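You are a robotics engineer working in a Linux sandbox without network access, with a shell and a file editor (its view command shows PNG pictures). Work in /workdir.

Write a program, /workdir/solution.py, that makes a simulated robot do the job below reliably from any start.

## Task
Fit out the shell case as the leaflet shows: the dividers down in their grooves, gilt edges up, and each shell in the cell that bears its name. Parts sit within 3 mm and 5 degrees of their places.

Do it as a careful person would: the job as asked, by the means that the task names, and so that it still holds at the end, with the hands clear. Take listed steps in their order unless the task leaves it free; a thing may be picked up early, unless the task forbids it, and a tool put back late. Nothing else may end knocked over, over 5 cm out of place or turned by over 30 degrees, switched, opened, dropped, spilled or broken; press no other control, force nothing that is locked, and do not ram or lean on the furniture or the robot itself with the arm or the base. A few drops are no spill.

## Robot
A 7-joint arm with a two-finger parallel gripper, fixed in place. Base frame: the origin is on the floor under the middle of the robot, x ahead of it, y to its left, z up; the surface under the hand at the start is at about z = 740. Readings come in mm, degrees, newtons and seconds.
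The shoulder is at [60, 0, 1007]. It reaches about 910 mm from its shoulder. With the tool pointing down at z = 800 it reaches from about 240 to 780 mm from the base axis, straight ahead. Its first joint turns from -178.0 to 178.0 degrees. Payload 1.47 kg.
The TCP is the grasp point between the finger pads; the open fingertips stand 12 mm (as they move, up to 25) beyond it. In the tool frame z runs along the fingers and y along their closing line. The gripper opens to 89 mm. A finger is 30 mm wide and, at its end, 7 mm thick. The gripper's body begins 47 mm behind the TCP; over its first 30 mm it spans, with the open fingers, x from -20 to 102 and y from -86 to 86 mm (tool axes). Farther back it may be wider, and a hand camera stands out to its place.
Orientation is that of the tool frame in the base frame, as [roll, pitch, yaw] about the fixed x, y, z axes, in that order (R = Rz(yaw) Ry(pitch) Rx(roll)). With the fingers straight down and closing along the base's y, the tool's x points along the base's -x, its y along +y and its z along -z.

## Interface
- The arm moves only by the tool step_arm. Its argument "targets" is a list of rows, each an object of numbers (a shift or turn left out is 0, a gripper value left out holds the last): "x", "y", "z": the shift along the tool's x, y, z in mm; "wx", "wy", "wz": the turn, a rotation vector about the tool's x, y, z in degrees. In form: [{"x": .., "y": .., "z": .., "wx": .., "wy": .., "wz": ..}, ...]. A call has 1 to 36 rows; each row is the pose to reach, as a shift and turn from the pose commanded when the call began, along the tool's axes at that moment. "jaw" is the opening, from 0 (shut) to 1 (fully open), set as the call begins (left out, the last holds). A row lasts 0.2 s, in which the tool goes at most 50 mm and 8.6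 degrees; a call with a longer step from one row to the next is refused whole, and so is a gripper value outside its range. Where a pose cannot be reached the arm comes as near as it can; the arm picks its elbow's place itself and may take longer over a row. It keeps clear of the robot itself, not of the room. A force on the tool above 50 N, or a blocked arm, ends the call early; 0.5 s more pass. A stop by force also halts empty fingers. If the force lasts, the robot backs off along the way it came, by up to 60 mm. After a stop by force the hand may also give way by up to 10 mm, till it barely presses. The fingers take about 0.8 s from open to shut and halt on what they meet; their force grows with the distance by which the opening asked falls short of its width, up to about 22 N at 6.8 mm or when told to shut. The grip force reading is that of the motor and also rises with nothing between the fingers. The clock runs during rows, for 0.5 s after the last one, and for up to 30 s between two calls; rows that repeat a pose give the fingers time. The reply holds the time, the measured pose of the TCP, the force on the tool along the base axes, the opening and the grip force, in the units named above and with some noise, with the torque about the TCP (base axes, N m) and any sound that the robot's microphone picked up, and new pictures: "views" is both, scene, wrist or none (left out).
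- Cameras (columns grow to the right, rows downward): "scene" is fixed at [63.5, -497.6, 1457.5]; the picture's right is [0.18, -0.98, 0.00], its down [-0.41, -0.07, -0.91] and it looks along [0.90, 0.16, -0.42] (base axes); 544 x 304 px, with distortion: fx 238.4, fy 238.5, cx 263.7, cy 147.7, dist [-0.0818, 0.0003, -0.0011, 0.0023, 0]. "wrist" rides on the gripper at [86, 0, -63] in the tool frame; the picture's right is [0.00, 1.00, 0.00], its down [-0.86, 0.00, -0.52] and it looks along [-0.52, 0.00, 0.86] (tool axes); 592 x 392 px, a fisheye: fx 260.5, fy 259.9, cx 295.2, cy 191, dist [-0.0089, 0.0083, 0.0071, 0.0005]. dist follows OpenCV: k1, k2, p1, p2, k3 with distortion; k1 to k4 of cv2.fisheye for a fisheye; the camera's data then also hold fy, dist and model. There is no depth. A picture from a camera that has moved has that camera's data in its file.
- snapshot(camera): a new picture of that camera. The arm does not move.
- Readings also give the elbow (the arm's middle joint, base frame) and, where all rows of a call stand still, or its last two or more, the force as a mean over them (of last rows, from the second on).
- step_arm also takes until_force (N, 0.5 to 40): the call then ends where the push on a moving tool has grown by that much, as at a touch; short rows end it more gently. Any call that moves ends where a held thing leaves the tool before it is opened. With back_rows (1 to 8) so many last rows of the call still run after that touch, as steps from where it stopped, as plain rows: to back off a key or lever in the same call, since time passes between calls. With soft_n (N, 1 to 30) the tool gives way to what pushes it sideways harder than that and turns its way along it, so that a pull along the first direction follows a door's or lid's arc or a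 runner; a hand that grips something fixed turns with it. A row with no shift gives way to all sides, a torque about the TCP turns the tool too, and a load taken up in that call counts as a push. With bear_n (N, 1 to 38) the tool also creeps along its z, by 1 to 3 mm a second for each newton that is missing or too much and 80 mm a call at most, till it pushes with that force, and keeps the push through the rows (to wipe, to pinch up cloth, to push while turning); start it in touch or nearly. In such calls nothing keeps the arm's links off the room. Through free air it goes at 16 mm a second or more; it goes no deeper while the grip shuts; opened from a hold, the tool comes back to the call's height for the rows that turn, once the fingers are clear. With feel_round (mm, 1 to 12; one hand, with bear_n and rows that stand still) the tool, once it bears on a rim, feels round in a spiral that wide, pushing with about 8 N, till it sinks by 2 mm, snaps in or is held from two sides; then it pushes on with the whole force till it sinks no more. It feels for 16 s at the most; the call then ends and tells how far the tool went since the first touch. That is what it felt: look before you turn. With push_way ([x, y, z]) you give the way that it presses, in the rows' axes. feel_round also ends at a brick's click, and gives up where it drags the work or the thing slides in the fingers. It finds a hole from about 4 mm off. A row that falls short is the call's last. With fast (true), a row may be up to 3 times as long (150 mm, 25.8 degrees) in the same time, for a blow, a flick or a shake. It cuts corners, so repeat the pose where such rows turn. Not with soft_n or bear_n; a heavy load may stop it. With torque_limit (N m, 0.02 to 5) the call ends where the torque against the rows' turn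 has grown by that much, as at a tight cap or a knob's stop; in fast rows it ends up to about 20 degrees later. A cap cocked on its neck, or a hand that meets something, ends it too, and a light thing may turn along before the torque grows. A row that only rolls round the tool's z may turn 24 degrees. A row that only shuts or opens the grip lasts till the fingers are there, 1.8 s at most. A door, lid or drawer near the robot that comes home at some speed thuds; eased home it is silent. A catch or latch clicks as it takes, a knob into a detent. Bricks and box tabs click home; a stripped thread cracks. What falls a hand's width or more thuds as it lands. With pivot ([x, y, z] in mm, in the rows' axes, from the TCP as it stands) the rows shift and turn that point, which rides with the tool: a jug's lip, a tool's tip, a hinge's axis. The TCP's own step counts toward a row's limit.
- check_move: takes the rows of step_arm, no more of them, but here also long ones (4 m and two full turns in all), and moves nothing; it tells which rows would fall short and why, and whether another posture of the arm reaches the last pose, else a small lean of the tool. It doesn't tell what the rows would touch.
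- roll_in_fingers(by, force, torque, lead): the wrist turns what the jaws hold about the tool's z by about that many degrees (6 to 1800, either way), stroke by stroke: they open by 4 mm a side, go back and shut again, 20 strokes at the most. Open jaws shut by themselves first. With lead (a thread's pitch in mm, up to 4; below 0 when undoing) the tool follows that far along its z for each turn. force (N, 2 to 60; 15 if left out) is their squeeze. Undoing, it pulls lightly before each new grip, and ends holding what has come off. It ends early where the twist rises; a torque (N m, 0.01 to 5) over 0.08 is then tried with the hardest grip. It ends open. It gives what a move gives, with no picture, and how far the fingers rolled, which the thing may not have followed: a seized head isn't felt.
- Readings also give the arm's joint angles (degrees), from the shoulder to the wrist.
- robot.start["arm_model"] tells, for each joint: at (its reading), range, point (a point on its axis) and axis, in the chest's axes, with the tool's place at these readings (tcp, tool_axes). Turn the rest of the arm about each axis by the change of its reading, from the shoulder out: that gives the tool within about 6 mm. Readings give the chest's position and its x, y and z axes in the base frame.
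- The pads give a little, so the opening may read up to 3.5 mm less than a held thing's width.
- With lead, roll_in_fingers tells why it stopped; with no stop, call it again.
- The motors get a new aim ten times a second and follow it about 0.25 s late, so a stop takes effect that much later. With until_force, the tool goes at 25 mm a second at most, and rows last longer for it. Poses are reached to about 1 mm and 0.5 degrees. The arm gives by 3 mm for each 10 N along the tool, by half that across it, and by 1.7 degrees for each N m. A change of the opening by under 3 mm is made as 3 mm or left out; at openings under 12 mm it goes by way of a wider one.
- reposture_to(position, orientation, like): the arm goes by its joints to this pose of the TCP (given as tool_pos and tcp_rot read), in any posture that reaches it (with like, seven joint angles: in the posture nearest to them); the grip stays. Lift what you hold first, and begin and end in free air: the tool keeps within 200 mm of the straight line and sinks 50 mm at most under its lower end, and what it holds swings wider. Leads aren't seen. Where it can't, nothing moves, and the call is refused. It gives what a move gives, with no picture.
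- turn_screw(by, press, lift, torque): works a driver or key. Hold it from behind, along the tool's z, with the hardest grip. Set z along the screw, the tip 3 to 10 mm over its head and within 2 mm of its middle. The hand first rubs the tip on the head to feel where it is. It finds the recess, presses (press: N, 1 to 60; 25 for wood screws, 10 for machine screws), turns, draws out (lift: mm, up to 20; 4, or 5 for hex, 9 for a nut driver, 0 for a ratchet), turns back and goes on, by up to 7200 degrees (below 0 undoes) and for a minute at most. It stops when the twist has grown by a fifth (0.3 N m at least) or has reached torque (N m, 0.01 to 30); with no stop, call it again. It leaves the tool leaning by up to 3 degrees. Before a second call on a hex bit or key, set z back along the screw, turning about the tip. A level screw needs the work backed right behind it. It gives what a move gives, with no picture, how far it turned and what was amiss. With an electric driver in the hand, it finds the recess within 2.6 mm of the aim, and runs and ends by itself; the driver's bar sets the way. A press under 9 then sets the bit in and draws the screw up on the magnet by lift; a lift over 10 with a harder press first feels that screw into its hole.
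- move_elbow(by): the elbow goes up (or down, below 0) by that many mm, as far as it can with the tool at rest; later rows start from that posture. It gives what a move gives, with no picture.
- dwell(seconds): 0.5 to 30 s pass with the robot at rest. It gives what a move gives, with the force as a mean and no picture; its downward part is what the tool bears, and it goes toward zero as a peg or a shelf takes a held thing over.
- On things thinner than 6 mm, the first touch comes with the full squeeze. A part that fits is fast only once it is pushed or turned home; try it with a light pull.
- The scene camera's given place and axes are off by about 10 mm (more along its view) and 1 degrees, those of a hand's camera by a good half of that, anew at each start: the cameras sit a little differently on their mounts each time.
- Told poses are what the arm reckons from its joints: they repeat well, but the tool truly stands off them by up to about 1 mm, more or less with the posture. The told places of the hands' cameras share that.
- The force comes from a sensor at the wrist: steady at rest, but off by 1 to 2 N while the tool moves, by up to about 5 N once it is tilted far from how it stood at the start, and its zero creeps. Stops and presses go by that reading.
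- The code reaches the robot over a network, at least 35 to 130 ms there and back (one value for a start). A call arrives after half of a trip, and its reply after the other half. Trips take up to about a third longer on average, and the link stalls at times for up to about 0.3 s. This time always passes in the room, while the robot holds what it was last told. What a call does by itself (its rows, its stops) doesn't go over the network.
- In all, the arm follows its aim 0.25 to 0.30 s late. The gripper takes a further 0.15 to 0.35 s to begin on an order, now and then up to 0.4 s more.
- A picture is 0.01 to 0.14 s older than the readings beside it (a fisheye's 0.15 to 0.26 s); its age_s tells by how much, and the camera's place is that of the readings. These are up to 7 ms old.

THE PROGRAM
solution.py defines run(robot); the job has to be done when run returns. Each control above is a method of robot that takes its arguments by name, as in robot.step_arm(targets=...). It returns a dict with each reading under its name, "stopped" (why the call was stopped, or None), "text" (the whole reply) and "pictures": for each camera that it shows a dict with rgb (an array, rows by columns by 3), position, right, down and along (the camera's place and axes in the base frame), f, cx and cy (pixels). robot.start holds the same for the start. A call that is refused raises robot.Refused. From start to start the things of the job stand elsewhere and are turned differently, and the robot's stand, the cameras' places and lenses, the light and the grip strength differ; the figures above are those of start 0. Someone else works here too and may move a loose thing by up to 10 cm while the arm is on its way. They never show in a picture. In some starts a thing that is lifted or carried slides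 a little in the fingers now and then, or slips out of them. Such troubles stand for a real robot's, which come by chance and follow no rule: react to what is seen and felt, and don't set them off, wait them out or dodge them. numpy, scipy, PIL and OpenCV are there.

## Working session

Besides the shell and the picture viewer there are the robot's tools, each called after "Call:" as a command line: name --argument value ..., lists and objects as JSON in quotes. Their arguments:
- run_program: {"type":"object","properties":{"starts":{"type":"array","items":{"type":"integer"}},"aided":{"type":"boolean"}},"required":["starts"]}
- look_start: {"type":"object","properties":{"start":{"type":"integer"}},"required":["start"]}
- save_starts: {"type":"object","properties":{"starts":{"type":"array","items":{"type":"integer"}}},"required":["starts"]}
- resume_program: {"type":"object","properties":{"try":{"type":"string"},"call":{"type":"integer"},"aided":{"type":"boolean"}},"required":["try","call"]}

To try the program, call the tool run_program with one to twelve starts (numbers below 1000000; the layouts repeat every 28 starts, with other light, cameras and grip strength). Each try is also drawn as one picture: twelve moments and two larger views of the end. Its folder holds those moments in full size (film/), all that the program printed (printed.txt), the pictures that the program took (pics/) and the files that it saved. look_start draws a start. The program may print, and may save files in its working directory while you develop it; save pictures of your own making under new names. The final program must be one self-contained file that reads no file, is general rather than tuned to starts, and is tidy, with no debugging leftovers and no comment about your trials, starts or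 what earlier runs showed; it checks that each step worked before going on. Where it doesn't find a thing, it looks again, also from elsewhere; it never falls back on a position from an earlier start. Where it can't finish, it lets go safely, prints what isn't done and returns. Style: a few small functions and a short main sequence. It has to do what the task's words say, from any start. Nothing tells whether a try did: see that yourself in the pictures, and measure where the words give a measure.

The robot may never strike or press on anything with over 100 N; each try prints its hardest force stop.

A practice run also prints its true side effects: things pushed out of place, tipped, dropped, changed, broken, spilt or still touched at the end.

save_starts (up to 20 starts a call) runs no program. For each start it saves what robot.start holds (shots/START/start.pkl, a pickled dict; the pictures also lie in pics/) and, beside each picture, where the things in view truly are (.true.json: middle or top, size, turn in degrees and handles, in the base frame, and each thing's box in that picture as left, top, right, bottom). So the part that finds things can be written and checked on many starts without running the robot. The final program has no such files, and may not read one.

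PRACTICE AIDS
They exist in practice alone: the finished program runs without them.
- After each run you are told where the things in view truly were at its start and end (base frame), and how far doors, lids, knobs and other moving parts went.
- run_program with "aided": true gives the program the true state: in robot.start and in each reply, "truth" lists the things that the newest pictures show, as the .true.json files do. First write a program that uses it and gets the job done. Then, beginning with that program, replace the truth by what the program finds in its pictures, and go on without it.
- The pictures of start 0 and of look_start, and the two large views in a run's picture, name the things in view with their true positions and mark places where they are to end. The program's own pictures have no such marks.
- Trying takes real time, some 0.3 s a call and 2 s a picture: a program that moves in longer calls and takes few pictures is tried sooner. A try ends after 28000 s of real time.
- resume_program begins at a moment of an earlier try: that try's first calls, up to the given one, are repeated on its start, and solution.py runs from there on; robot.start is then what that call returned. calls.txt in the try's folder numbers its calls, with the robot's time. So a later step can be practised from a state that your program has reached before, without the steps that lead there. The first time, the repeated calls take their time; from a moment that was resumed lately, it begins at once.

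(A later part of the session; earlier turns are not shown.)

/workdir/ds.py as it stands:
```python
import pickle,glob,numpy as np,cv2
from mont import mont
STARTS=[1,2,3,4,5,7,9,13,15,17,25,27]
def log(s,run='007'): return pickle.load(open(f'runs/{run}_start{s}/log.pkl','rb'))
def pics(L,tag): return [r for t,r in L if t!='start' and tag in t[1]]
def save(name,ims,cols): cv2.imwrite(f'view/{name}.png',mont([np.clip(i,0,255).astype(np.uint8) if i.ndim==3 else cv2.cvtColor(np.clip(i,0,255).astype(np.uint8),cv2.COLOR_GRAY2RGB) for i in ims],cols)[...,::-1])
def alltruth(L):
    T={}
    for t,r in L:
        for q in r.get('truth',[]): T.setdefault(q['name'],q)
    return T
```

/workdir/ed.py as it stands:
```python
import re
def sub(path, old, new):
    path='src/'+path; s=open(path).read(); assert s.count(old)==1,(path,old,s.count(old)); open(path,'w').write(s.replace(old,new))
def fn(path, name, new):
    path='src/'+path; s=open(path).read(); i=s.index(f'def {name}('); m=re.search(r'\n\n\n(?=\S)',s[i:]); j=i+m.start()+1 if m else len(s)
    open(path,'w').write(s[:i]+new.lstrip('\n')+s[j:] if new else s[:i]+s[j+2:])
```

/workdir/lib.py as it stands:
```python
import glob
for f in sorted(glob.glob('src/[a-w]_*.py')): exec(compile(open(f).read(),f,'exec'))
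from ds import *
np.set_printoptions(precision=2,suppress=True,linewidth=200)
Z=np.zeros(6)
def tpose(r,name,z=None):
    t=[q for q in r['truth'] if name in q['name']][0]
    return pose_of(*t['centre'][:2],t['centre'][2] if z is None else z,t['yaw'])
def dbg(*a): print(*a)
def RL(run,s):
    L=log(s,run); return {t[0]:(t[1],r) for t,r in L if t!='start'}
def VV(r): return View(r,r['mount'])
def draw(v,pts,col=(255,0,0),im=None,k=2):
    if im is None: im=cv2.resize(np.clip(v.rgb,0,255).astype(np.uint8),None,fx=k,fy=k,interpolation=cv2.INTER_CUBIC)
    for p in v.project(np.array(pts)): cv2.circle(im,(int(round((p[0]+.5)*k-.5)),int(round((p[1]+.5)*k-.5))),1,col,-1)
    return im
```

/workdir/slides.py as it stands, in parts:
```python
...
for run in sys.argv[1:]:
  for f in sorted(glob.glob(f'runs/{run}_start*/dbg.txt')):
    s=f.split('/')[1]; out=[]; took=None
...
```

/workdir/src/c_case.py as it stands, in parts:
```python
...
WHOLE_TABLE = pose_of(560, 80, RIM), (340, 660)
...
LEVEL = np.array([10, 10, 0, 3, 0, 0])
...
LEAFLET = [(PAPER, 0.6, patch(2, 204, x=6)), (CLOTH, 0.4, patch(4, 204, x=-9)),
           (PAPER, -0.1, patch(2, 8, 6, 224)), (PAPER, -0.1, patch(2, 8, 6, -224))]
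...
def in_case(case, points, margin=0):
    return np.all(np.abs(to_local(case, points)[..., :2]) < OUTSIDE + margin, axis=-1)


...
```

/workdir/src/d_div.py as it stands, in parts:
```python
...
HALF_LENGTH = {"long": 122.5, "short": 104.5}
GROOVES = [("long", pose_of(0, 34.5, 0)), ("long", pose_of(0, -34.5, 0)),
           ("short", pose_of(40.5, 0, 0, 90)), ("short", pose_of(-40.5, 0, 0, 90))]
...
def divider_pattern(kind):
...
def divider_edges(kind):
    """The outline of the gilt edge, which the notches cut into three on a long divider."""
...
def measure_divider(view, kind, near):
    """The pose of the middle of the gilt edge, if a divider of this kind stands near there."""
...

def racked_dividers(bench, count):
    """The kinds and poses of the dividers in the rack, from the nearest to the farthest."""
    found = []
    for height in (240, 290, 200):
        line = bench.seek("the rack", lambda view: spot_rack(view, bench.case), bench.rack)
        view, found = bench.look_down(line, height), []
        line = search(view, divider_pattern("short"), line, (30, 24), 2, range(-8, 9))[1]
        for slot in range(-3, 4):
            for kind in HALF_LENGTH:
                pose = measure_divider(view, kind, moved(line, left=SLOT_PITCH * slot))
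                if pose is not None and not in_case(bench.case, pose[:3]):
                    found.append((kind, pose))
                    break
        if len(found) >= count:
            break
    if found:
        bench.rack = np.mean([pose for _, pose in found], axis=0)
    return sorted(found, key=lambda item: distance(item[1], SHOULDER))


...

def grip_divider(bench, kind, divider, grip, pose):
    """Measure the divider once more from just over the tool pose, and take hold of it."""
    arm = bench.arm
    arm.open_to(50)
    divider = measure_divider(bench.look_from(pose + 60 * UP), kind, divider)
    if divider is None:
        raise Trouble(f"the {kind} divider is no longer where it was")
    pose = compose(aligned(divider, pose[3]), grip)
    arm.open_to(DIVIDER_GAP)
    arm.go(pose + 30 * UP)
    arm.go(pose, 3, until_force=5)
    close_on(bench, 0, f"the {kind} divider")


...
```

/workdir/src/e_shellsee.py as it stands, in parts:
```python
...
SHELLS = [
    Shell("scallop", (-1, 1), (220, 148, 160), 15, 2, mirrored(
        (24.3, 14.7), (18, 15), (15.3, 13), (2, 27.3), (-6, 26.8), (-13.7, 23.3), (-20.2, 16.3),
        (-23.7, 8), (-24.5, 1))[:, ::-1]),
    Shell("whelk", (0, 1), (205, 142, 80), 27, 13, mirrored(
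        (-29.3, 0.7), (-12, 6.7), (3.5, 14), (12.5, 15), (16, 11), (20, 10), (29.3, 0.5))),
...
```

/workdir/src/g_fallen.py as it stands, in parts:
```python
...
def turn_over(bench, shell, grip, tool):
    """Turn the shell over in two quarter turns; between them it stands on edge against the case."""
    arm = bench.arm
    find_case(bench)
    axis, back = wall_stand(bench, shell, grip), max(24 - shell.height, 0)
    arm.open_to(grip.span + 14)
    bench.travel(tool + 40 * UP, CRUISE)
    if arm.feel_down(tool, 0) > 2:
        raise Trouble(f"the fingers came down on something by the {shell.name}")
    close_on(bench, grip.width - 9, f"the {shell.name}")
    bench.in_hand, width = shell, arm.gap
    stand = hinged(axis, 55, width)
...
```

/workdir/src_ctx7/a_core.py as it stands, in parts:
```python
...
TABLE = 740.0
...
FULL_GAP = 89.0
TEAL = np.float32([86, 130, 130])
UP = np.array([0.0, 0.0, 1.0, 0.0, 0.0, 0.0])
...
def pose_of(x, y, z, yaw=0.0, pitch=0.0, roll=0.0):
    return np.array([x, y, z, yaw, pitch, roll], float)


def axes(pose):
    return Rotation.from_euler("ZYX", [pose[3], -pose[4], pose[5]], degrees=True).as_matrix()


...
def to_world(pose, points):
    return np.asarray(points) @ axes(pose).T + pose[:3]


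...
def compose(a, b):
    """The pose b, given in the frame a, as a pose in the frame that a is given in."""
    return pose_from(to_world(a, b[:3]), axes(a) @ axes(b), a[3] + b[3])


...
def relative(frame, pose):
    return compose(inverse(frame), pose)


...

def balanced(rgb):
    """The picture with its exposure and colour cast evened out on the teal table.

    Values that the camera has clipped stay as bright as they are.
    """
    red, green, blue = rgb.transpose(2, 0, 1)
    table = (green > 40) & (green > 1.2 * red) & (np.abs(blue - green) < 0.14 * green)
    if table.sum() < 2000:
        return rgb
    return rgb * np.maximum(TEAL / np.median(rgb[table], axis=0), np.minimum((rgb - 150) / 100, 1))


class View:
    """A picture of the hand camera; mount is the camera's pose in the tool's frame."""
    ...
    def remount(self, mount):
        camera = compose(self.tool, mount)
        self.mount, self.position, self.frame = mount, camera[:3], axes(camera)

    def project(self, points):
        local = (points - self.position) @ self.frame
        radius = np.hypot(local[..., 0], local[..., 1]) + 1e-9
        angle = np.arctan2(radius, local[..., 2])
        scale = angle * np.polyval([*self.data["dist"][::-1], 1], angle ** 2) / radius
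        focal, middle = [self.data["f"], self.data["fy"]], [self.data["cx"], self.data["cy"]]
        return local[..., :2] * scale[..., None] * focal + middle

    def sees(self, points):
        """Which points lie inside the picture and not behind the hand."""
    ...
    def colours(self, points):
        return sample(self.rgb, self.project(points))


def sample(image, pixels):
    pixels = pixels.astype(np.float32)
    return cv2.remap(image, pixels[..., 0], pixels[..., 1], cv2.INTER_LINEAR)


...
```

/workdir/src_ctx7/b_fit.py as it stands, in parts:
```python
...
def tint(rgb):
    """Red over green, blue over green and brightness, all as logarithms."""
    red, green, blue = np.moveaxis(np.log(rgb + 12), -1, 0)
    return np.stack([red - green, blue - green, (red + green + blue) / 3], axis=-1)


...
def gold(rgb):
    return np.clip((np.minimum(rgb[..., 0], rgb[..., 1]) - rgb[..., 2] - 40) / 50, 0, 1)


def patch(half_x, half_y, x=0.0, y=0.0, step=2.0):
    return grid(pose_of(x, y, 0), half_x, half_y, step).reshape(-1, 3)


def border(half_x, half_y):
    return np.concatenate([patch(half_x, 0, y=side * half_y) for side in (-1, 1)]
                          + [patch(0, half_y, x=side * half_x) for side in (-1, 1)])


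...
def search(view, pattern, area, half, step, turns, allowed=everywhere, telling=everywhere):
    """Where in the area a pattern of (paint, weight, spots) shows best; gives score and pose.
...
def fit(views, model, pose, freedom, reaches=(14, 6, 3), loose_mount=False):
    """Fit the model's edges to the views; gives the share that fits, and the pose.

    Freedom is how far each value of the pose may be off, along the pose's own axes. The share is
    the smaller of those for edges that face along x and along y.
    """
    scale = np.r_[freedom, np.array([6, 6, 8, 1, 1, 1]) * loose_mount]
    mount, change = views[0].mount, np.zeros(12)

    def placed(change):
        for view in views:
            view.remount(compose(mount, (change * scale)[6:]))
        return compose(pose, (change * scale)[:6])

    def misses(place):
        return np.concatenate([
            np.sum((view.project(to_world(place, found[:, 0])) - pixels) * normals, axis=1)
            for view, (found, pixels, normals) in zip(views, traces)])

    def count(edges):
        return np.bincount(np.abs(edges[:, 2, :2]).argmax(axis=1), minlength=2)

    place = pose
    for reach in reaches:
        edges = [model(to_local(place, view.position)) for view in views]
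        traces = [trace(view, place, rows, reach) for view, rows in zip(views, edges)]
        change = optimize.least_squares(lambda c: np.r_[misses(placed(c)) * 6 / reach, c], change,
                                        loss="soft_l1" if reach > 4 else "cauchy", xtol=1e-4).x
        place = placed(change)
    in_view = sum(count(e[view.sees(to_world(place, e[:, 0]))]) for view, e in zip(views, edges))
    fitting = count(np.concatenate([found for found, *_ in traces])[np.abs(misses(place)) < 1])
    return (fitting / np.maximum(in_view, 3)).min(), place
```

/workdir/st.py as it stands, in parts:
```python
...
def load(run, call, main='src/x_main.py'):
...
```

View /workdir/view/a.png

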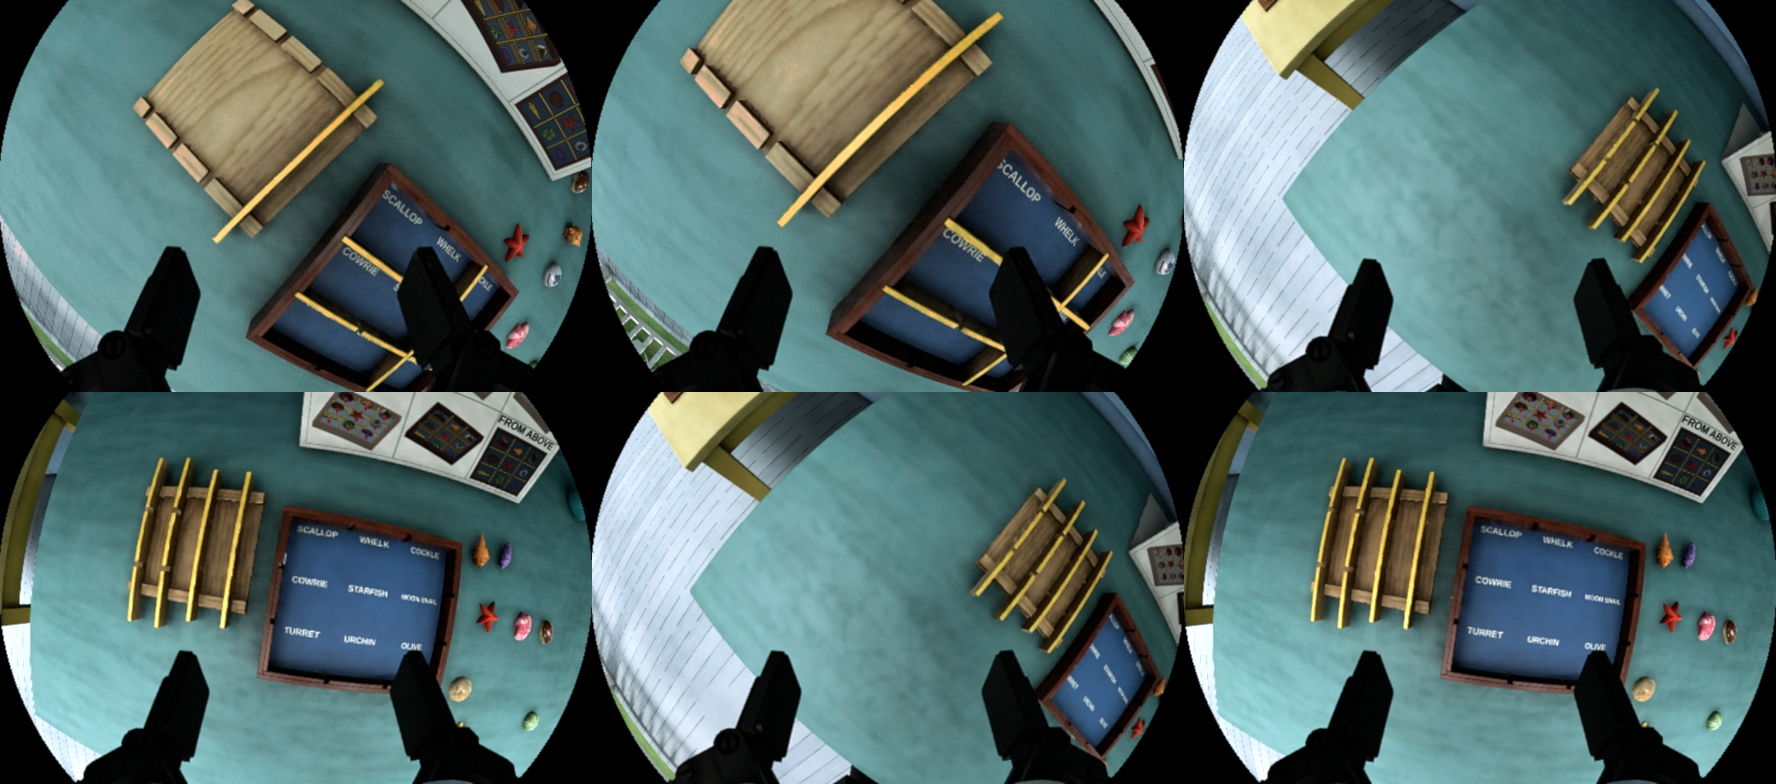

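```bash
cd /workdir && cat > /tmp/e1.py <<'EOF'
from ed import *
sub('b_fit.py','''    Freedom is how far each value of the pose may be off, along the pose's own axes. The share is
    the smaller of those for edges that face along x and along y.
    """
    scale = np.r_[freedom, np.array([6, 6, 8, 1, 1, 1]) * loose_mount]
    mount, change = views[0].mount, np.zeros(12)

    def placed(change):
        for view in views:
            view.remount(compose(mount, (change * scale)[6:]))
        return compose(pose, (change * scale)[:6])

    def misses(place):
        return np.concatenate([
            np.sum((view.project(to_world(place, found[:, 0])) - pixels) * normals, axis=1)
            for view, (found, pixels, normals) in zip(views, traces)])
''','''    Freedom is how far each value of the pose may be off, along the pose's own axes. Blur may shift
    all gilt edges alike. The share is the smaller of those for edges that face along x and along y.
    """
    scale = np.r_[freedom, np.array([6, 6, 8, 1, 1, 1]) * loose_mount]
    mount, change = views[0].mount, np.zeros(13)

    def placed(change):
        for view in views:
            view.remount(compose(mount, (change[:12] * scale)[6:]))
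        return compose(pose, (change[:12] * scale)[:6])

    def misses(change):
        place = placed(change)
        return np.concatenate([
            np.sum((view.project(to_world(place, found[:, 0])) - pixels) * normals, axis=1)
            + 0.3 * change[12] * np.trunc(found[:, 3, 2])
            for view, (found, pixels, normals) in zip(views, traces)])
''')
sub('b_fit.py','np.r_[misses(placed(c)) * 6 / reach, c]','np.r_[misses(c) * 6 / reach, c]')
sub('b_fit.py','[np.abs(misses(place)) < 1]','[np.abs(misses(change)) < 1]')
EOF
python /tmp/e1.py 2>&1 || (cp /tmp/e1.py t2.py; python t2.py); cat > t.py <<'EOF'
from lib import *
import pickle,glob
for s,k,i in ((305,79,0),(305,233,2),(305,299,2),(308,79,0),(311,189,2),(303,203,3)):
    R=RL('036',s); St=pickle.load(open(f'runs/036_start{s}/states.pkl','rb'))
    k=min([q for q in R if 'find_case' in R[q][0]],key=lambda q:abs(q-k))
    v=VV(R[k][1]); case=np.array(St[k+1]['case']); kind,groove=GROOVES[i]; near=compose(case,groove)
    share, pose = fit([v], divider_edges(kind), near, LEVEL, (8, 5, 3)); print(round(share,2),relative(near,pose)[[0,1,3]])
for run in ('027','036','032'):
  for d in sorted(glob.glob(f'runs/{run}_start*')):
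    s=int(d.split('start')[1]); R=RL(run,s); out=[]
    for k in list(R)[:2]:
        v=View(R[k][1],R[k][1]['mount']); sc,p=search(v, LEAFLET, pose_of(820, 100, TABLE), (150, 450), 3, range(-30, 31, 2))
        pts=to_world(p,patch(2,204,x=6))[None]; c=v.colours(pts)[0][v.sees(pts)[0]]
        out.append((round(float(sc),2),p[[0,1,3]].astype(int).tolist(),np.median(tint(c),0).astype(float).round(2).tolist()))
    print(s,out)
EOF
python t.py; grep -E 'lower|held' runs/036_start304/dbg.txt | sed -n 5,22p
```

```text
1.0 [-0.51 -0.57  0.11]
1.0 [-0.25  0.53 -0.13]
0.97 [-0.41  0.55 -0.07]
0.99 [-0.21 -0.11  0.04]
1.0 [-0.51  0.22 -0.03]
0.98 [-0.01  0.68  0.07]
114 [(0.7, [832, 178, 4], [-0.08, -0.03, 5.12]), (0.86, [823, 211, 4], [-0.05, -0.02, 5.29])]
116 [(0.81, [814, 301, 0], [-0.05, -0.03, 5.25]), (0.9, [799, 307, 0], [-0.01, -0.02, 5.42])]
118 [(0.77, [850, 127, 0], [-0.04, -0.03, 5.08]), (0.56, [841, 145, 0], [0.15, -0.08, 5.33])]
119 [(0.68, [847, 124, 0], [-0.03, -0.04, 5.16]), (0.91, [856, -47, 0], [0.0, -0.05, 5.33])]
120 [(0.81, [799, 346, -2], [-0.01, -0.05, 5.21]), (0.76, [799, 358, 0], [-0.02, -0.07, 5.35])]
121 [(0.87, [805, 307, 0], [-0.03, -0.05, 5.2]), (0.86, [808, 313, 0], [0.03, -0.04, 5.4])]
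122 [(0.88, [802, 352, 0], [-0.05, -0.03, 5.18]), (0.94, [814, 352, 2], [-0.03, -0.04, 5.29])]
123 [(0.86, [793, 175, 2], [-0.06, -0.01, 5.23]), (0.9, [799, 169, 2], [-0.03, 0.0, 5.39])]
124 [(0.88, [802, 184, -4], [-0.04, -0.04, 5.24]), (0.93, [808, 175, -4], [-0.03, -0.03, 5.39])]
126 [(0.81, [757, 166, 6], [-0.03, -0.04, 5.17]), (0.79, [754, 166, 8], [0.03, -0.05, 5.43])]
128 [(0.62, [811, 211, -6], [-0.05, -0.04, 5.02]), (0.72, [811, 235, -8], [-0.03, -0.06, 5.24])]
129 [(0.8, [808, 109, 2], [-0.05, -0.05, 5.13]), (0.86, [802, 106, 2], [-0.0, -0.06, 5.32])]
300 [(0.78, [799, 289, -4], [-0.05, -0.05, 5.08]), (0.91, [799, 286, -4], [-0.02, -0.05, 5.31])]
301 [(0.69, [790, 175, -2], [-0.07, -0.05, 5.08]), (0.86, [778, 169, -2], [-0.02, -0.04, 5.34])]
302 [(0.84, [805, 163, -2], [-0.01, -0.05, 5.27]), (0.82, [808, 169, -2], [0.02, -0.05, 5.4])]
303 [(0.78, [856, 145, 6], [-0.05, -0.04, 5.14]), (0.89, [859, 76, 6], [-0.01, -0.05, 5.31])]
304 [(0.84, [817, 154, -4], [-0.03, -0.05, 5.21]), (0.86, [817, 169, -4], [-0.0, -0.04, 5.35])]
305 [(0.7, [802, 301, -2], [-0.07, -0.04, 5.05]), (0.84, [796, 316, -2], [-0.03, -0.04, 5.34])]
306 [(0.88, [778, 346, -2], [-0.05, -0.03, 5.19]), (0.92, [775, 352, -2], [-0.01, -0.03, 5.39])]
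307 [(0.35, [850, 127, 2], [-0.24, -0.04, 4.23]), (0.7, [856, -80, 2], [-0.04, -0.05, 5.12])]
308 [(0.92, [826, 196, -2], [-0.02, -0.04, 5.25]), (0.91, [835, 199, -2], [-0.04, -0.04, 5.33])]
309 [(0.88, [808, 148, 2], [-0.03, -0.05, 5.27]), (0.91, [814, 154, 2], [-0.01, -0.04, 5.38])]
310 [(0.76, [817, 214, 2], [-0.07, -0.04, 5.11]), (0.89, [817, 217, 4], [-0.04, -0.03, 5.29])]
311 [(0.71, [787, 115, 4], [-0.08, -0.05, 5.09]), (0.85, [787, 112, 4], [-0.07, -0.05, 5.28])]
118 [(0.71, [850, 130, 0], [-0.01, -0.03, 5.1]), (0.52, [841, 148, 0], [0.15, -0.07, 5.31])]
119 [(0.67, [847, 136, 0], [-0.02, -0.04, 5.2]), (0.9, [856, -47, 0], [0.01, -0.04, 5.35])]
120 [(0.81, [799, 343, -2], [-0.01, -0.05, 5.21]), (0.76, [799, 358, 0], [-0.01, -0.06, 5.38])]
123 [(0.86, [793, 175, 2], [-0.06, -0.01, 5.23]), (0.89, [799, 169, 2], [-0.02, 0.01, 5.39])]
126 [(0.82, [757, 166, 6], [-0.03, -0.04, 5.18]), (0.79, [754, 166, 8], [0.03, -0.05, 5.43])]
129 [(0.81, [808, 106, 2], [-0.05, -0.05, 5.13]), (0.84, [802, 106, 2], [0.01, -0.06, 5.32])]
145 held [ 0.1  0.   0.   0.  -0.   0. ] 6.0
148   lower (0, 0) 25.6 [-0.3, -0.4, 0.5] [-0.03, 0.1, -0.06]
150   lower (0, 0.6) 26.5 [-0.1, -0.9, 0.3] [0.08, 0.03, -0.02]
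152   lower (0, -0.6) 26.1 [-0.4, -0.5, 0.7] [-0.04, 0.08, -0.06]
154   lower (0.7, 0) 27.2 [0.2, -0.9, 0.3] [0.04, 0.06, -0.02]
156   lower (-0.7, 0) 25.6 [-0.1, -0.5, 0.3] [0.04, 0.04, -0.02]
158   lower (0, 0) 26.0 [-0.4, -0.3, 0.4] [-0.02, 0.05, -0.06]
160   lower (0, 1.3) 25.6 [0.3, -0.5, 0.4] [0.04, 0.03, -0.05]
162   lower (0, -1.3) 27.1 [0.0, -0.1, 1.0] [-0.04, 0.02, -0.01]
164   lower (1.5, 0) 27.4 [0.0, -0.1, 1.5] [0.12, 0.03, -0.03]
166   lower (-1.5, 0) 25.3 [-0.1, -0.2, 0.2] [0.02, 0.08, -0.03]
168   lower (2.5, 0) 27.7 [0.2, -0.4, 1.1] [0.13, 0.09, 0.01]
170   lower (-2.5, 0) 27.3 [0.3, 0.3, 0.9] [-0.03, 0.05, 0.01]
202 held [ 0.3  0.  -0.  -0.   0.   0. ] 6.0
205   lower (0, 0) 27.1 [-0.1, -0.3, 0.5] [0.0, 0.03, -0.03]
208   lower (0, 0.6) 0.4 [0.3, 0.2, 0.7] [-0.06, 0.04, -0.04]
247 held [-0.1  0.  -0.  -0.  -0.   0. ] 6.0
251   lower (0, 0) -0.1 [0.1, -0.4, 0.8] [0.0, 0.05, 0.0]
```

```bash
cd /workdir && cat > t.py <<'EOF'
from lib import *
import pickle,glob
for run,s in (('032',118),('036',307),('027',128),('036',305),('027',126)):
    R=RL(run,s); out=[]
    for k in list(R)[:40:4]+list(R)[1:2]:
        rgb=R[k][1]['pictures']['wrist']['rgb'].astype(np.float32)
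        red, green, blue = rgb.transpose(2, 0, 1)
        table = (green > 40) & (green > 1.2 * red) & (np.abs(blue - green) < 0.14 * green)
        m=np.median(rgb[table],0)
        out.append(f'{k}:{table.sum()//1000}k {m[0]/m[1]:.2f} {m[2]/m[1]:.2f} {m[1]:.0f}')
    print(s,' | '.join(out))
R=RL('032',118); ks=list(R); ims=[]
for k in ks[:3]: ims.append(R[k][1]['pictures']['wrist']['rgb'])
for k in ks[:3]: ims.append(np.clip(VV(R[k][1]).rgb,0,255).astype(np.uint8))
save('a',ims,3)
EOF
python t.py
```

```text
118 3:92k 0.78 0.95 174 | 19:94k 0.75 0.95 174 | 31:98k 0.76 0.95 150 | 40:58k 0.73 0.95 146 | 58:115k 0.76 0.95 169 | 93:104k 0.77 0.96 188 | 125:88k 0.76 0.95 171 | 145:102k 0.75 0.96 171 | 170:102k 0.77 0.96 160 | 184:87k 0.77 0.96 166 | 7:120k 0.75 0.96 168
307 3:109k 0.68 0.93 109 | 19:118k 0.67 0.92 89 | 28:110k 0.68 0.92 115 | 44:119k 0.67 0.92 98 | 53:111k 0.68 0.92 118 | 69:120k 0.68 0.92 96 | 7:114k 0.67 0.92 98
128 6:88k 0.71 0.89 111 | 20:64k 0.73 0.88 120 | 32:75k 0.71 0.90 102 | 47:89k 0.71 0.90 115 | 86:86k 0.71 0.89 113 | 107:69k 0.72 0.89 112 | 135:99k 0.71 0.90 119 | 168:88k 0.71 0.89 106 | 191:58k 0.67 0.88 78 | 232:89k 0.71 0.90 107 | 10:107k 0.69 0.90 104
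305 6:96k 0.78 0.94 146 | 20:65k 0.78 0.94 150 | 32:79k 0.78 0.94 148 | 46:91k 0.78 0.95 153 | 69:75k 0.74 0.93 107 | 85:106k 0.78 0.95 136 | 99:112k 0.73 0.93 104 | 160:104k 0.78 0.95 148 | 191:92k 0.77 0.94 142 | 211:98k 0.74 0.93 104 | 10:123k 0.75 0.95 116
126 3:100k 0.67 1.04 123 | 17:70k 0.67 1.04 131 | 29:77k 0.64 1.04 96 | 47:100k 0.66 1.04 125 | 84:92k 0.66 1.05 133 | 109:69k 0.68 1.04 137 | 147:104k 0.67 1.05 129 | 182:93k 0.66 1.04 123 | 205:66k 0.63 1.05 106 | 235:111k 0.63 1.06 99 | 7:102k 0.62 1.06 103
```

View /workdir/view/a.png

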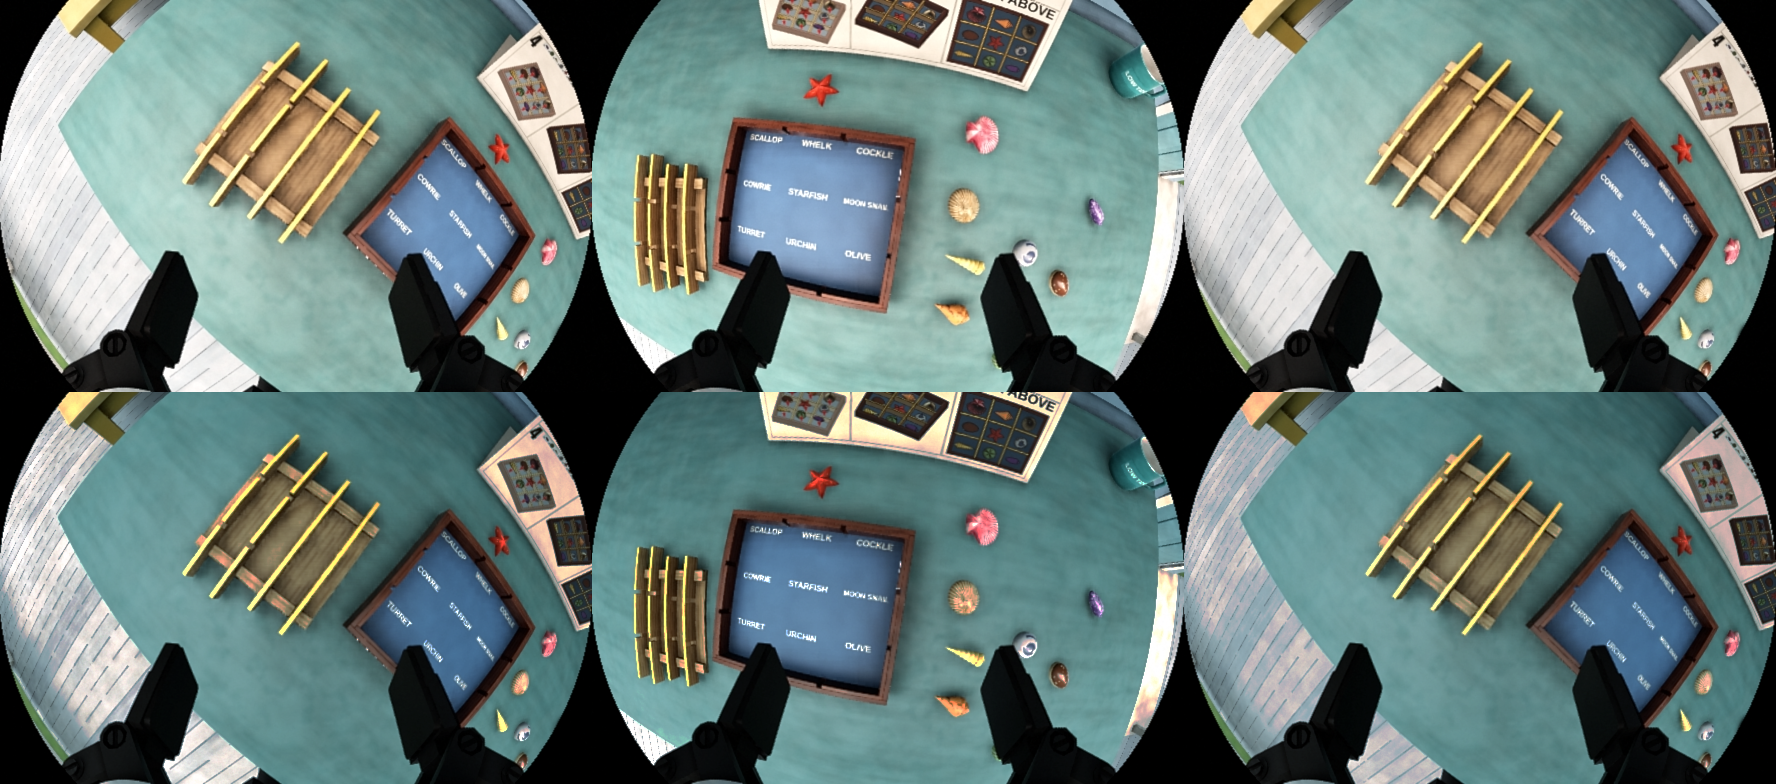

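```bash
cd /workdir && cat > t.py <<'EOF'
from lib import *
import pickle,glob,re,collections
def med(rgb):
    red, green, blue = rgb.transpose(2, 0, 1)
    table = (green > 40) & (green > 1.2 * red) & (np.abs(blue - green) < 0.14 * green)
    return np.median(rgb[table],0)
D=[]
for run in ('027','036','032'):
  for d in sorted(glob.glob(f'runs/{run}_start*')):
    s=int(d.split('start')[1]); R=RL(run,s); St=pickle.load(open(d+'/states.pkl','rb'))
    for l in open(d+'/dbg.txt'):
        m=re.match(r'(\d+)  see ([a-z ]+) \[([^\]]*)\] \[([^\]]*)\]',l)
        if not m: continue
        q=[float(x) for x in m[3].split(',')]; p=pose_of(*[float(x) for x in m[4].split()])
        if q[1]<0.8 or not 0.95<q[2]<1.05: continue
        k=int(m[1]); sh=[x for x in SHELLS if x.name==m[2]][0]
        if k not in R: continue
        v=VV(R[k][1]); raw=v.data['rgb'].astype(np.float32); M=med(raw)
        pts=to_world(p+sh.level*UP,np.concatenate([sh.outline*z for z in (.3,.55,.7,.85)]))[None]
        D.append((sh.name+(' in' if p[2]>743 else ''),s,M,sample(raw,v.project(pts))[0]))
    for k in R:
        if 'find_case' in R[k][0] and k+1 in St and St[k+1]['divided']:
            v=VV(R[k][1]); raw=v.data['rgb'].astype(np.float32); M=med(raw); c=np.array(St[k+1]['case'])
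            for n,pts,dz in (('gilt',patch(100,0,y=34.5),0),('rose',border(124,106),0),('felt',patch(20,1,y=14),-27)):
                pts=to_world(c+dz*UP,pts)[None]; D.append((n,s,M,sample(raw,v.project(pts))[0][v.sees(pts)[0]]))
    k=list(R)[1]; v=View(R[k][1],R[k][1]['mount']); sc,p=search(v, LEAFLET, pose_of(820, 100, TABLE), (150, 450), 3, range(-30, 31, 2))
    raw=v.data['rgb'].astype(np.float32); pts=to_world(p,patch(2,204,x=6))[None]; D.append(('paper',s,med(raw),sample(raw,v.project(pts))[0][v.sees(pts)[0]]))
pickle.dump(D,open('coldata.pkl','wb'))
EOF
python t.py; cat > t1.py <<'EOF'
from lib import *
import pickle
D=pickle.load(open('coldata.pkl','rb'))
def expo(top): return lambda c,M: top*(1-(1-c/top)**(np.log(1-TEAL/top)/np.log(1-M/top)))
meth={'now':lambda c,M: c*np.maximum(TEAL/M,np.minimum((c-150)/100,1)),'gain':lambda c,M:c*TEAL/M,'e256':expo(256.),'e275':expo(275.),'e320':expo(320.),'gam':lambda c,M:255*(c/255)**(np.log(TEAL/255)/np.log(M/255))}
for n in sorted({d[0] for d in D}):
    if n.endswith(' in'): continue
    row=f'{n:11s}'
    for k,f in meth.items():
        T=np.array([np.median(tint(f(c,M)),0) for m,s,M,c in D if m==n and len(c)]); e=T-np.median(T,0)
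        row+=f' {k} '+'/'.join(f'{100*x:.0f}' for x in e.std(0))+' max '+'/'.join(f'{100*x:.0f}' for x in abs(e).max(0)[:2])+' |'
    print(row)
for k,f in meth.items():
    G=np.array([gold(f(c,M)).mean() for m,s,M,c in D if m=='gilt' and len(c)]); print(k,np.sort(G)[:5])
EOF
python t1.py
```

```text
cockle      now 3/2/7 max 10/4 | gain 2/2/7 max 4/4 | e256 3/2/7 max 13/4 | e275 3/2/7 max 10/4 | e320 2/2/7 max 6/4 | gam 7/5/6 max 25/15 |
cowrie      now 4/2/8 max 7/4 | gain 4/2/8 max 7/4 | e256 3/2/9 max 6/4 | e275 3/2/8 max 6/4 | e320 3/2/8 max 6/4 | gam 16/6/17 max 53/12 |
felt        now 4/2/28 max 7/6 | gain 4/2/28 max 7/6 | e256 4/2/28 max 9/4 | e275 4/2/28 max 8/4 | e320 4/2/28 max 8/4 | gam 7/5/30 max 13/9 |
gilt        now 5/4/10 max 18/9 | gain 3/4/10 max 6/9 | e256 2/5/8 max 6/13 | e275 2/4/9 max 4/10 | e320 2/4/9 max 4/7 | gam 3/11/8 max 6/33 |
moon snail  now 2/1/9 max 6/3 | gain 3/1/9 max 6/3 | e256 2/1/7 max 5/3 | e275 2/1/7 max 3/2 | e320 2/1/7 max 4/2 | gam 4/1/7 max 12/3 |
olive       now 3/3/6 max 6/9 | gain 3/3/6 max 6/8 | e256 3/3/6 max 12/9 | e275 3/3/6 max 9/6 | e320 2/3/6 max 6/6 | gam 12/11/6 max 37/31 |
paper       now 5/2/6 max 17/6 | gain 3/2/7 max 5/6 | e256 3/1/5 max 8/4 | e275 2/1/5 max 5/2 | e320 2/1/6 max 4/3 | gam 4/2/7 max 13/5 |
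rose        now 7/3/6 max 18/6 | gain 7/3/6 max 18/6 | e256 6/3/5 max 12/6 | e275 6/2/5 max 12/6 | e320 6/2/5 max 13/6 | gam 7/6/8 max 23/18 |
scallop     now 5/1/4 max 16/2 | gain 4/1/4 max 8/2 | e256 5/1/4 max 15/2 | e275 4/1/4 max 11/2 | e320 4/1/4 max 9/2 | gam 8/1/4 max 20/3 |
starfish    now 6/2/6 max 15/4 | gain 6/2/6 max 15/4 | e256 4/2/5 max 7/5 | e275 4/2/5 max 7/5 | e320 4/2/5 max 8/4 | gam 16/5/7 max 35/15 |
turret      now 2/3/5 max 4/8 | gain 2/3/4 max 5/8 | e256 2/2/4 max 3/5 | e275 2/2/4 max 3/4 | e320 2/2/4 max 3/6 | gam 2/4/5 max 4/7 |
urchin      now 2/4/5 max 4/6 | gain 2/4/5 max 4/6 | e256 2/2/5 max 3/3 | e275 2/2/5 max 4/3 | e320 2/2/5 max 4/4 | gam 2/3/5 max 4/7 |
whelk       now 8/5/8 max 17/10 | gain 9/5/8 max 21/10 | e256 6/4/8 max 13/9 | e275 5/4/8 max 10/9 | e320 5/4/8 max 9/8 | gam 7/10/7 max 23/32 |
now [0.94 0.95 0.96 0.96 0.96]
gain [0.93 0.94 0.94 0.95 0.96]
e256 [0.95 0.97 0.98 0.98 0.98]
e275 [0.95 0.97 0.98 0.98 0.98]
e320 [0.96 0.96 0.97 0.98 0.98]
gam [0.87 0.97 0.97 0.98 0.98]
```

```bash
cd /workdir && cat > t2.py <<'EOF'
from ed import *
fn('a_core.py','balanced','''
def balanced(rgb):
    """The picture with its exposure and colour cast evened out on the teal table.

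    The camera flattens its highlights, so these change less than the darker values.
    """
    red, green, blue = rgb.transpose(2, 0, 1)
    table = (green > 40) & (green > 1.2 * red) & (np.abs(blue - green) < 0.14 * green)
    if table.sum() < 2000:
        return rgb
    gain = np.log(1 - TEAL / WHITE) / np.log(1 - np.median(rgb[table], axis=0) / WHITE)
    return WHITE * (1 - (1 - rgb / WHITE) ** gain)
''')
sub('a_core.py','TEAL = np.float32([86, 130, 130])','TEAL, WHITE = np.float32([86, 130, 130]), 275')
EOF
cat > t.py <<'EOF'
from lib import *
import pickle,glob,re,collections
for run,s in (('027',118),('032',118),('036',305),('036',310)):
    R=RL(run,s); St=pickle.load(open(f'runs/{run}_start{s}/states.pkl','rb')); out=[]
    for k in R:
        if 'racked_dividers' in R[k][0] or 'grip_divider' in R[k][0]:
            v=VV(R[k][1]); sc,line=search(v, divider_pattern("short"), *WHOLE_TABLE, 3, range(0, 180, 2), lambda p: ~in_case(np.array(St[k]['case']), p))
            f=[measure_divider(v,kind,line) is not None for kind in HALF_LENGTH]
            out.append(f'{k}:{sc:.2f}'+'LS'[f.index(True)] if any(f) else f'{k}:{sc:.2f}-')
    print(s,' '.join(out[:24]))
EOF
python t.py; python t2.py; python t.py; python - <<'EOF'
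from lib import *
import pickle
D=pickle.load(open('coldata.pkl','rb'))
f=lambda c,M: 275*(1-(1-c/275)**(np.log(1-TEAL/275)/np.log(1-M/275))); g=lambda c,M: c*np.maximum(TEAL/M,np.minimum((c-150)/100,1))
for n in sorted({d[0] for d in D}):
    print(n,*[np.median([np.median(h(c,M),0) for m,s,M,c in D if m==n and len(c)],0).round() for h in (g,f)],end='; ')
EOF
```

```text
118 40:0.93S 44:0.59- 48:0.94S 52:0.92S 56:0.95S 60:0.96S 64:0.97S 68:0.89S 72:0.85S 78:0.91S 82:0.93S 86:0.90S 90:0.96S 94:0.98S 98:0.84S 102:0.90S 106:0.96S 110:0.90S 114:0.94S 118:0.06- 120:0.29- 122:0.51S 124:0.34- 130:0.97S
118 48:0.97S 52:0.91S 58:0.89L 93:0.98S 97:0.91S 103:0.90S 137:0.90S 141:0.92S 145:0.91S 166:0.88S 170:0.89S 174:0.99S 178:0.93S 182:1.00S 184:0.84S 188:0.92S 197:0.94S 201:0.93S 205:0.93S 209:0.99S 213:0.92S 215:0.89S 219:0.97S 278:0.92S
305 50:0.84S 54:0.92S 58:0.96L 81:0.87S 83:0.91S 85:0.90S 87:0.85S 89:0.96S 94:0.96S 99:0.96L 160:0.95S 164:0.89S 168:0.95- 203:0.89S 207:0.90S 211:1.00S 235:0.88S 239:0.92S 243:0.89S 245:0.83S 247:0.87S 249:0.91S 253:1.00S 301:0.86S
310 44:0.90S 48:0.94S 52:0.78L 59:0.93S 63:0.94S 67:0.77L 98:0.98S 102:0.92S 106:0.77L 137:0.97S 141:0.93S 147:0.78S 182:0.95S 186:0.90S 192:0.80S
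118 40:0.82S 44:0.76S 48:0.99S 52:0.83S 56:0.87S 60:0.90S 64:0.83S 68:0.85S 72:0.96S 78:0.90S 82:0.80S 86:0.86S 90:0.98S 94:0.89S 98:0.83S 102:0.72S 106:0.87S 110:0.75S 114:0.86- 118:0.03- 120:0.19- 122:0.47- 124:0.18- 130:0.82S
118 48:0.85S 52:0.91L 58:0.90S 93:0.96S 97:0.81S 103:0.90L 137:0.94S 141:0.72S 145:0.94S 166:0.89S 170:0.82S 174:0.89S 178:0.69S 182:0.85S 184:0.83S 188:0.92S 197:0.77S 201:0.77S 205:0.74S 209:0.60S 213:0.75S 215:0.78S 219:0.96S 278:0.75S
305 50:0.93S 54:0.93S 58:0.95L 81:0.94S 83:0.98S 85:0.94S 87:0.90S 89:0.96S 94:0.97S 99:0.95S 160:0.97S 164:0.95S 168:0.94L 203:0.90S 207:0.97S 211:1.00S 235:0.95S 239:0.95S 243:0.91S 245:0.85S 247:0.94S 249:0.97S 253:0.96S 301:0.93S
310 44:0.89S 48:0.88S 52:0.77L 59:0.94S 63:0.92S 67:0.76L 98:0.97S 102:0.92S 106:0.77L 137:0.98S 141:0.91S 147:0.76S 182:0.93S 186:0.92S 192:0.78S
cockle [156. 141. 105.] [158. 142. 103.]; cockle in [116. 102.  71.] [117. 102.  71.]; cowrie [85. 55. 39.] [86. 55. 40.]; cowrie in [63. 37. 24.] [63. 38. 24.]; felt [38. 57. 76.] [37. 56. 76.]; gilt [192. 178.  80.] [198. 182.  79.]; moon snail [148. 161. 172.] [146. 163. 171.]; moon snail in [103. 109. 115.] [103. 109. 116.]; olive [115.  98. 153.] [117. 100. 153.]; olive in [ 89.  73. 121.] [ 89.  73. 120.]; paper [201. 201. 191.] [192. 194. 186.]; rose [79. 52. 41.] [78. 51. 41.]; scallop [197. 135. 145.] [200. 135. 145.]; scallop in [145.  82.  88.] [146.  83.  89.]; starfish [151.  40.  28.] [146.  41.  29.]; starfish in [85. 17. 11.] [85. 17. 11.]; turret [211. 206. 132.] [212. 205. 132.]; turret in [165. 156.  85.] [167. 156.  87.]; urchin [134. 174. 121.] [132. 172. 122.]; urchin in [ 93. 128.  86.] [ 94. 128.  86.]; whelk [213. 149.  84.] [203. 148.  84.]; whelk in [171. 116.  61.] [174. 115.  61.]; 
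```

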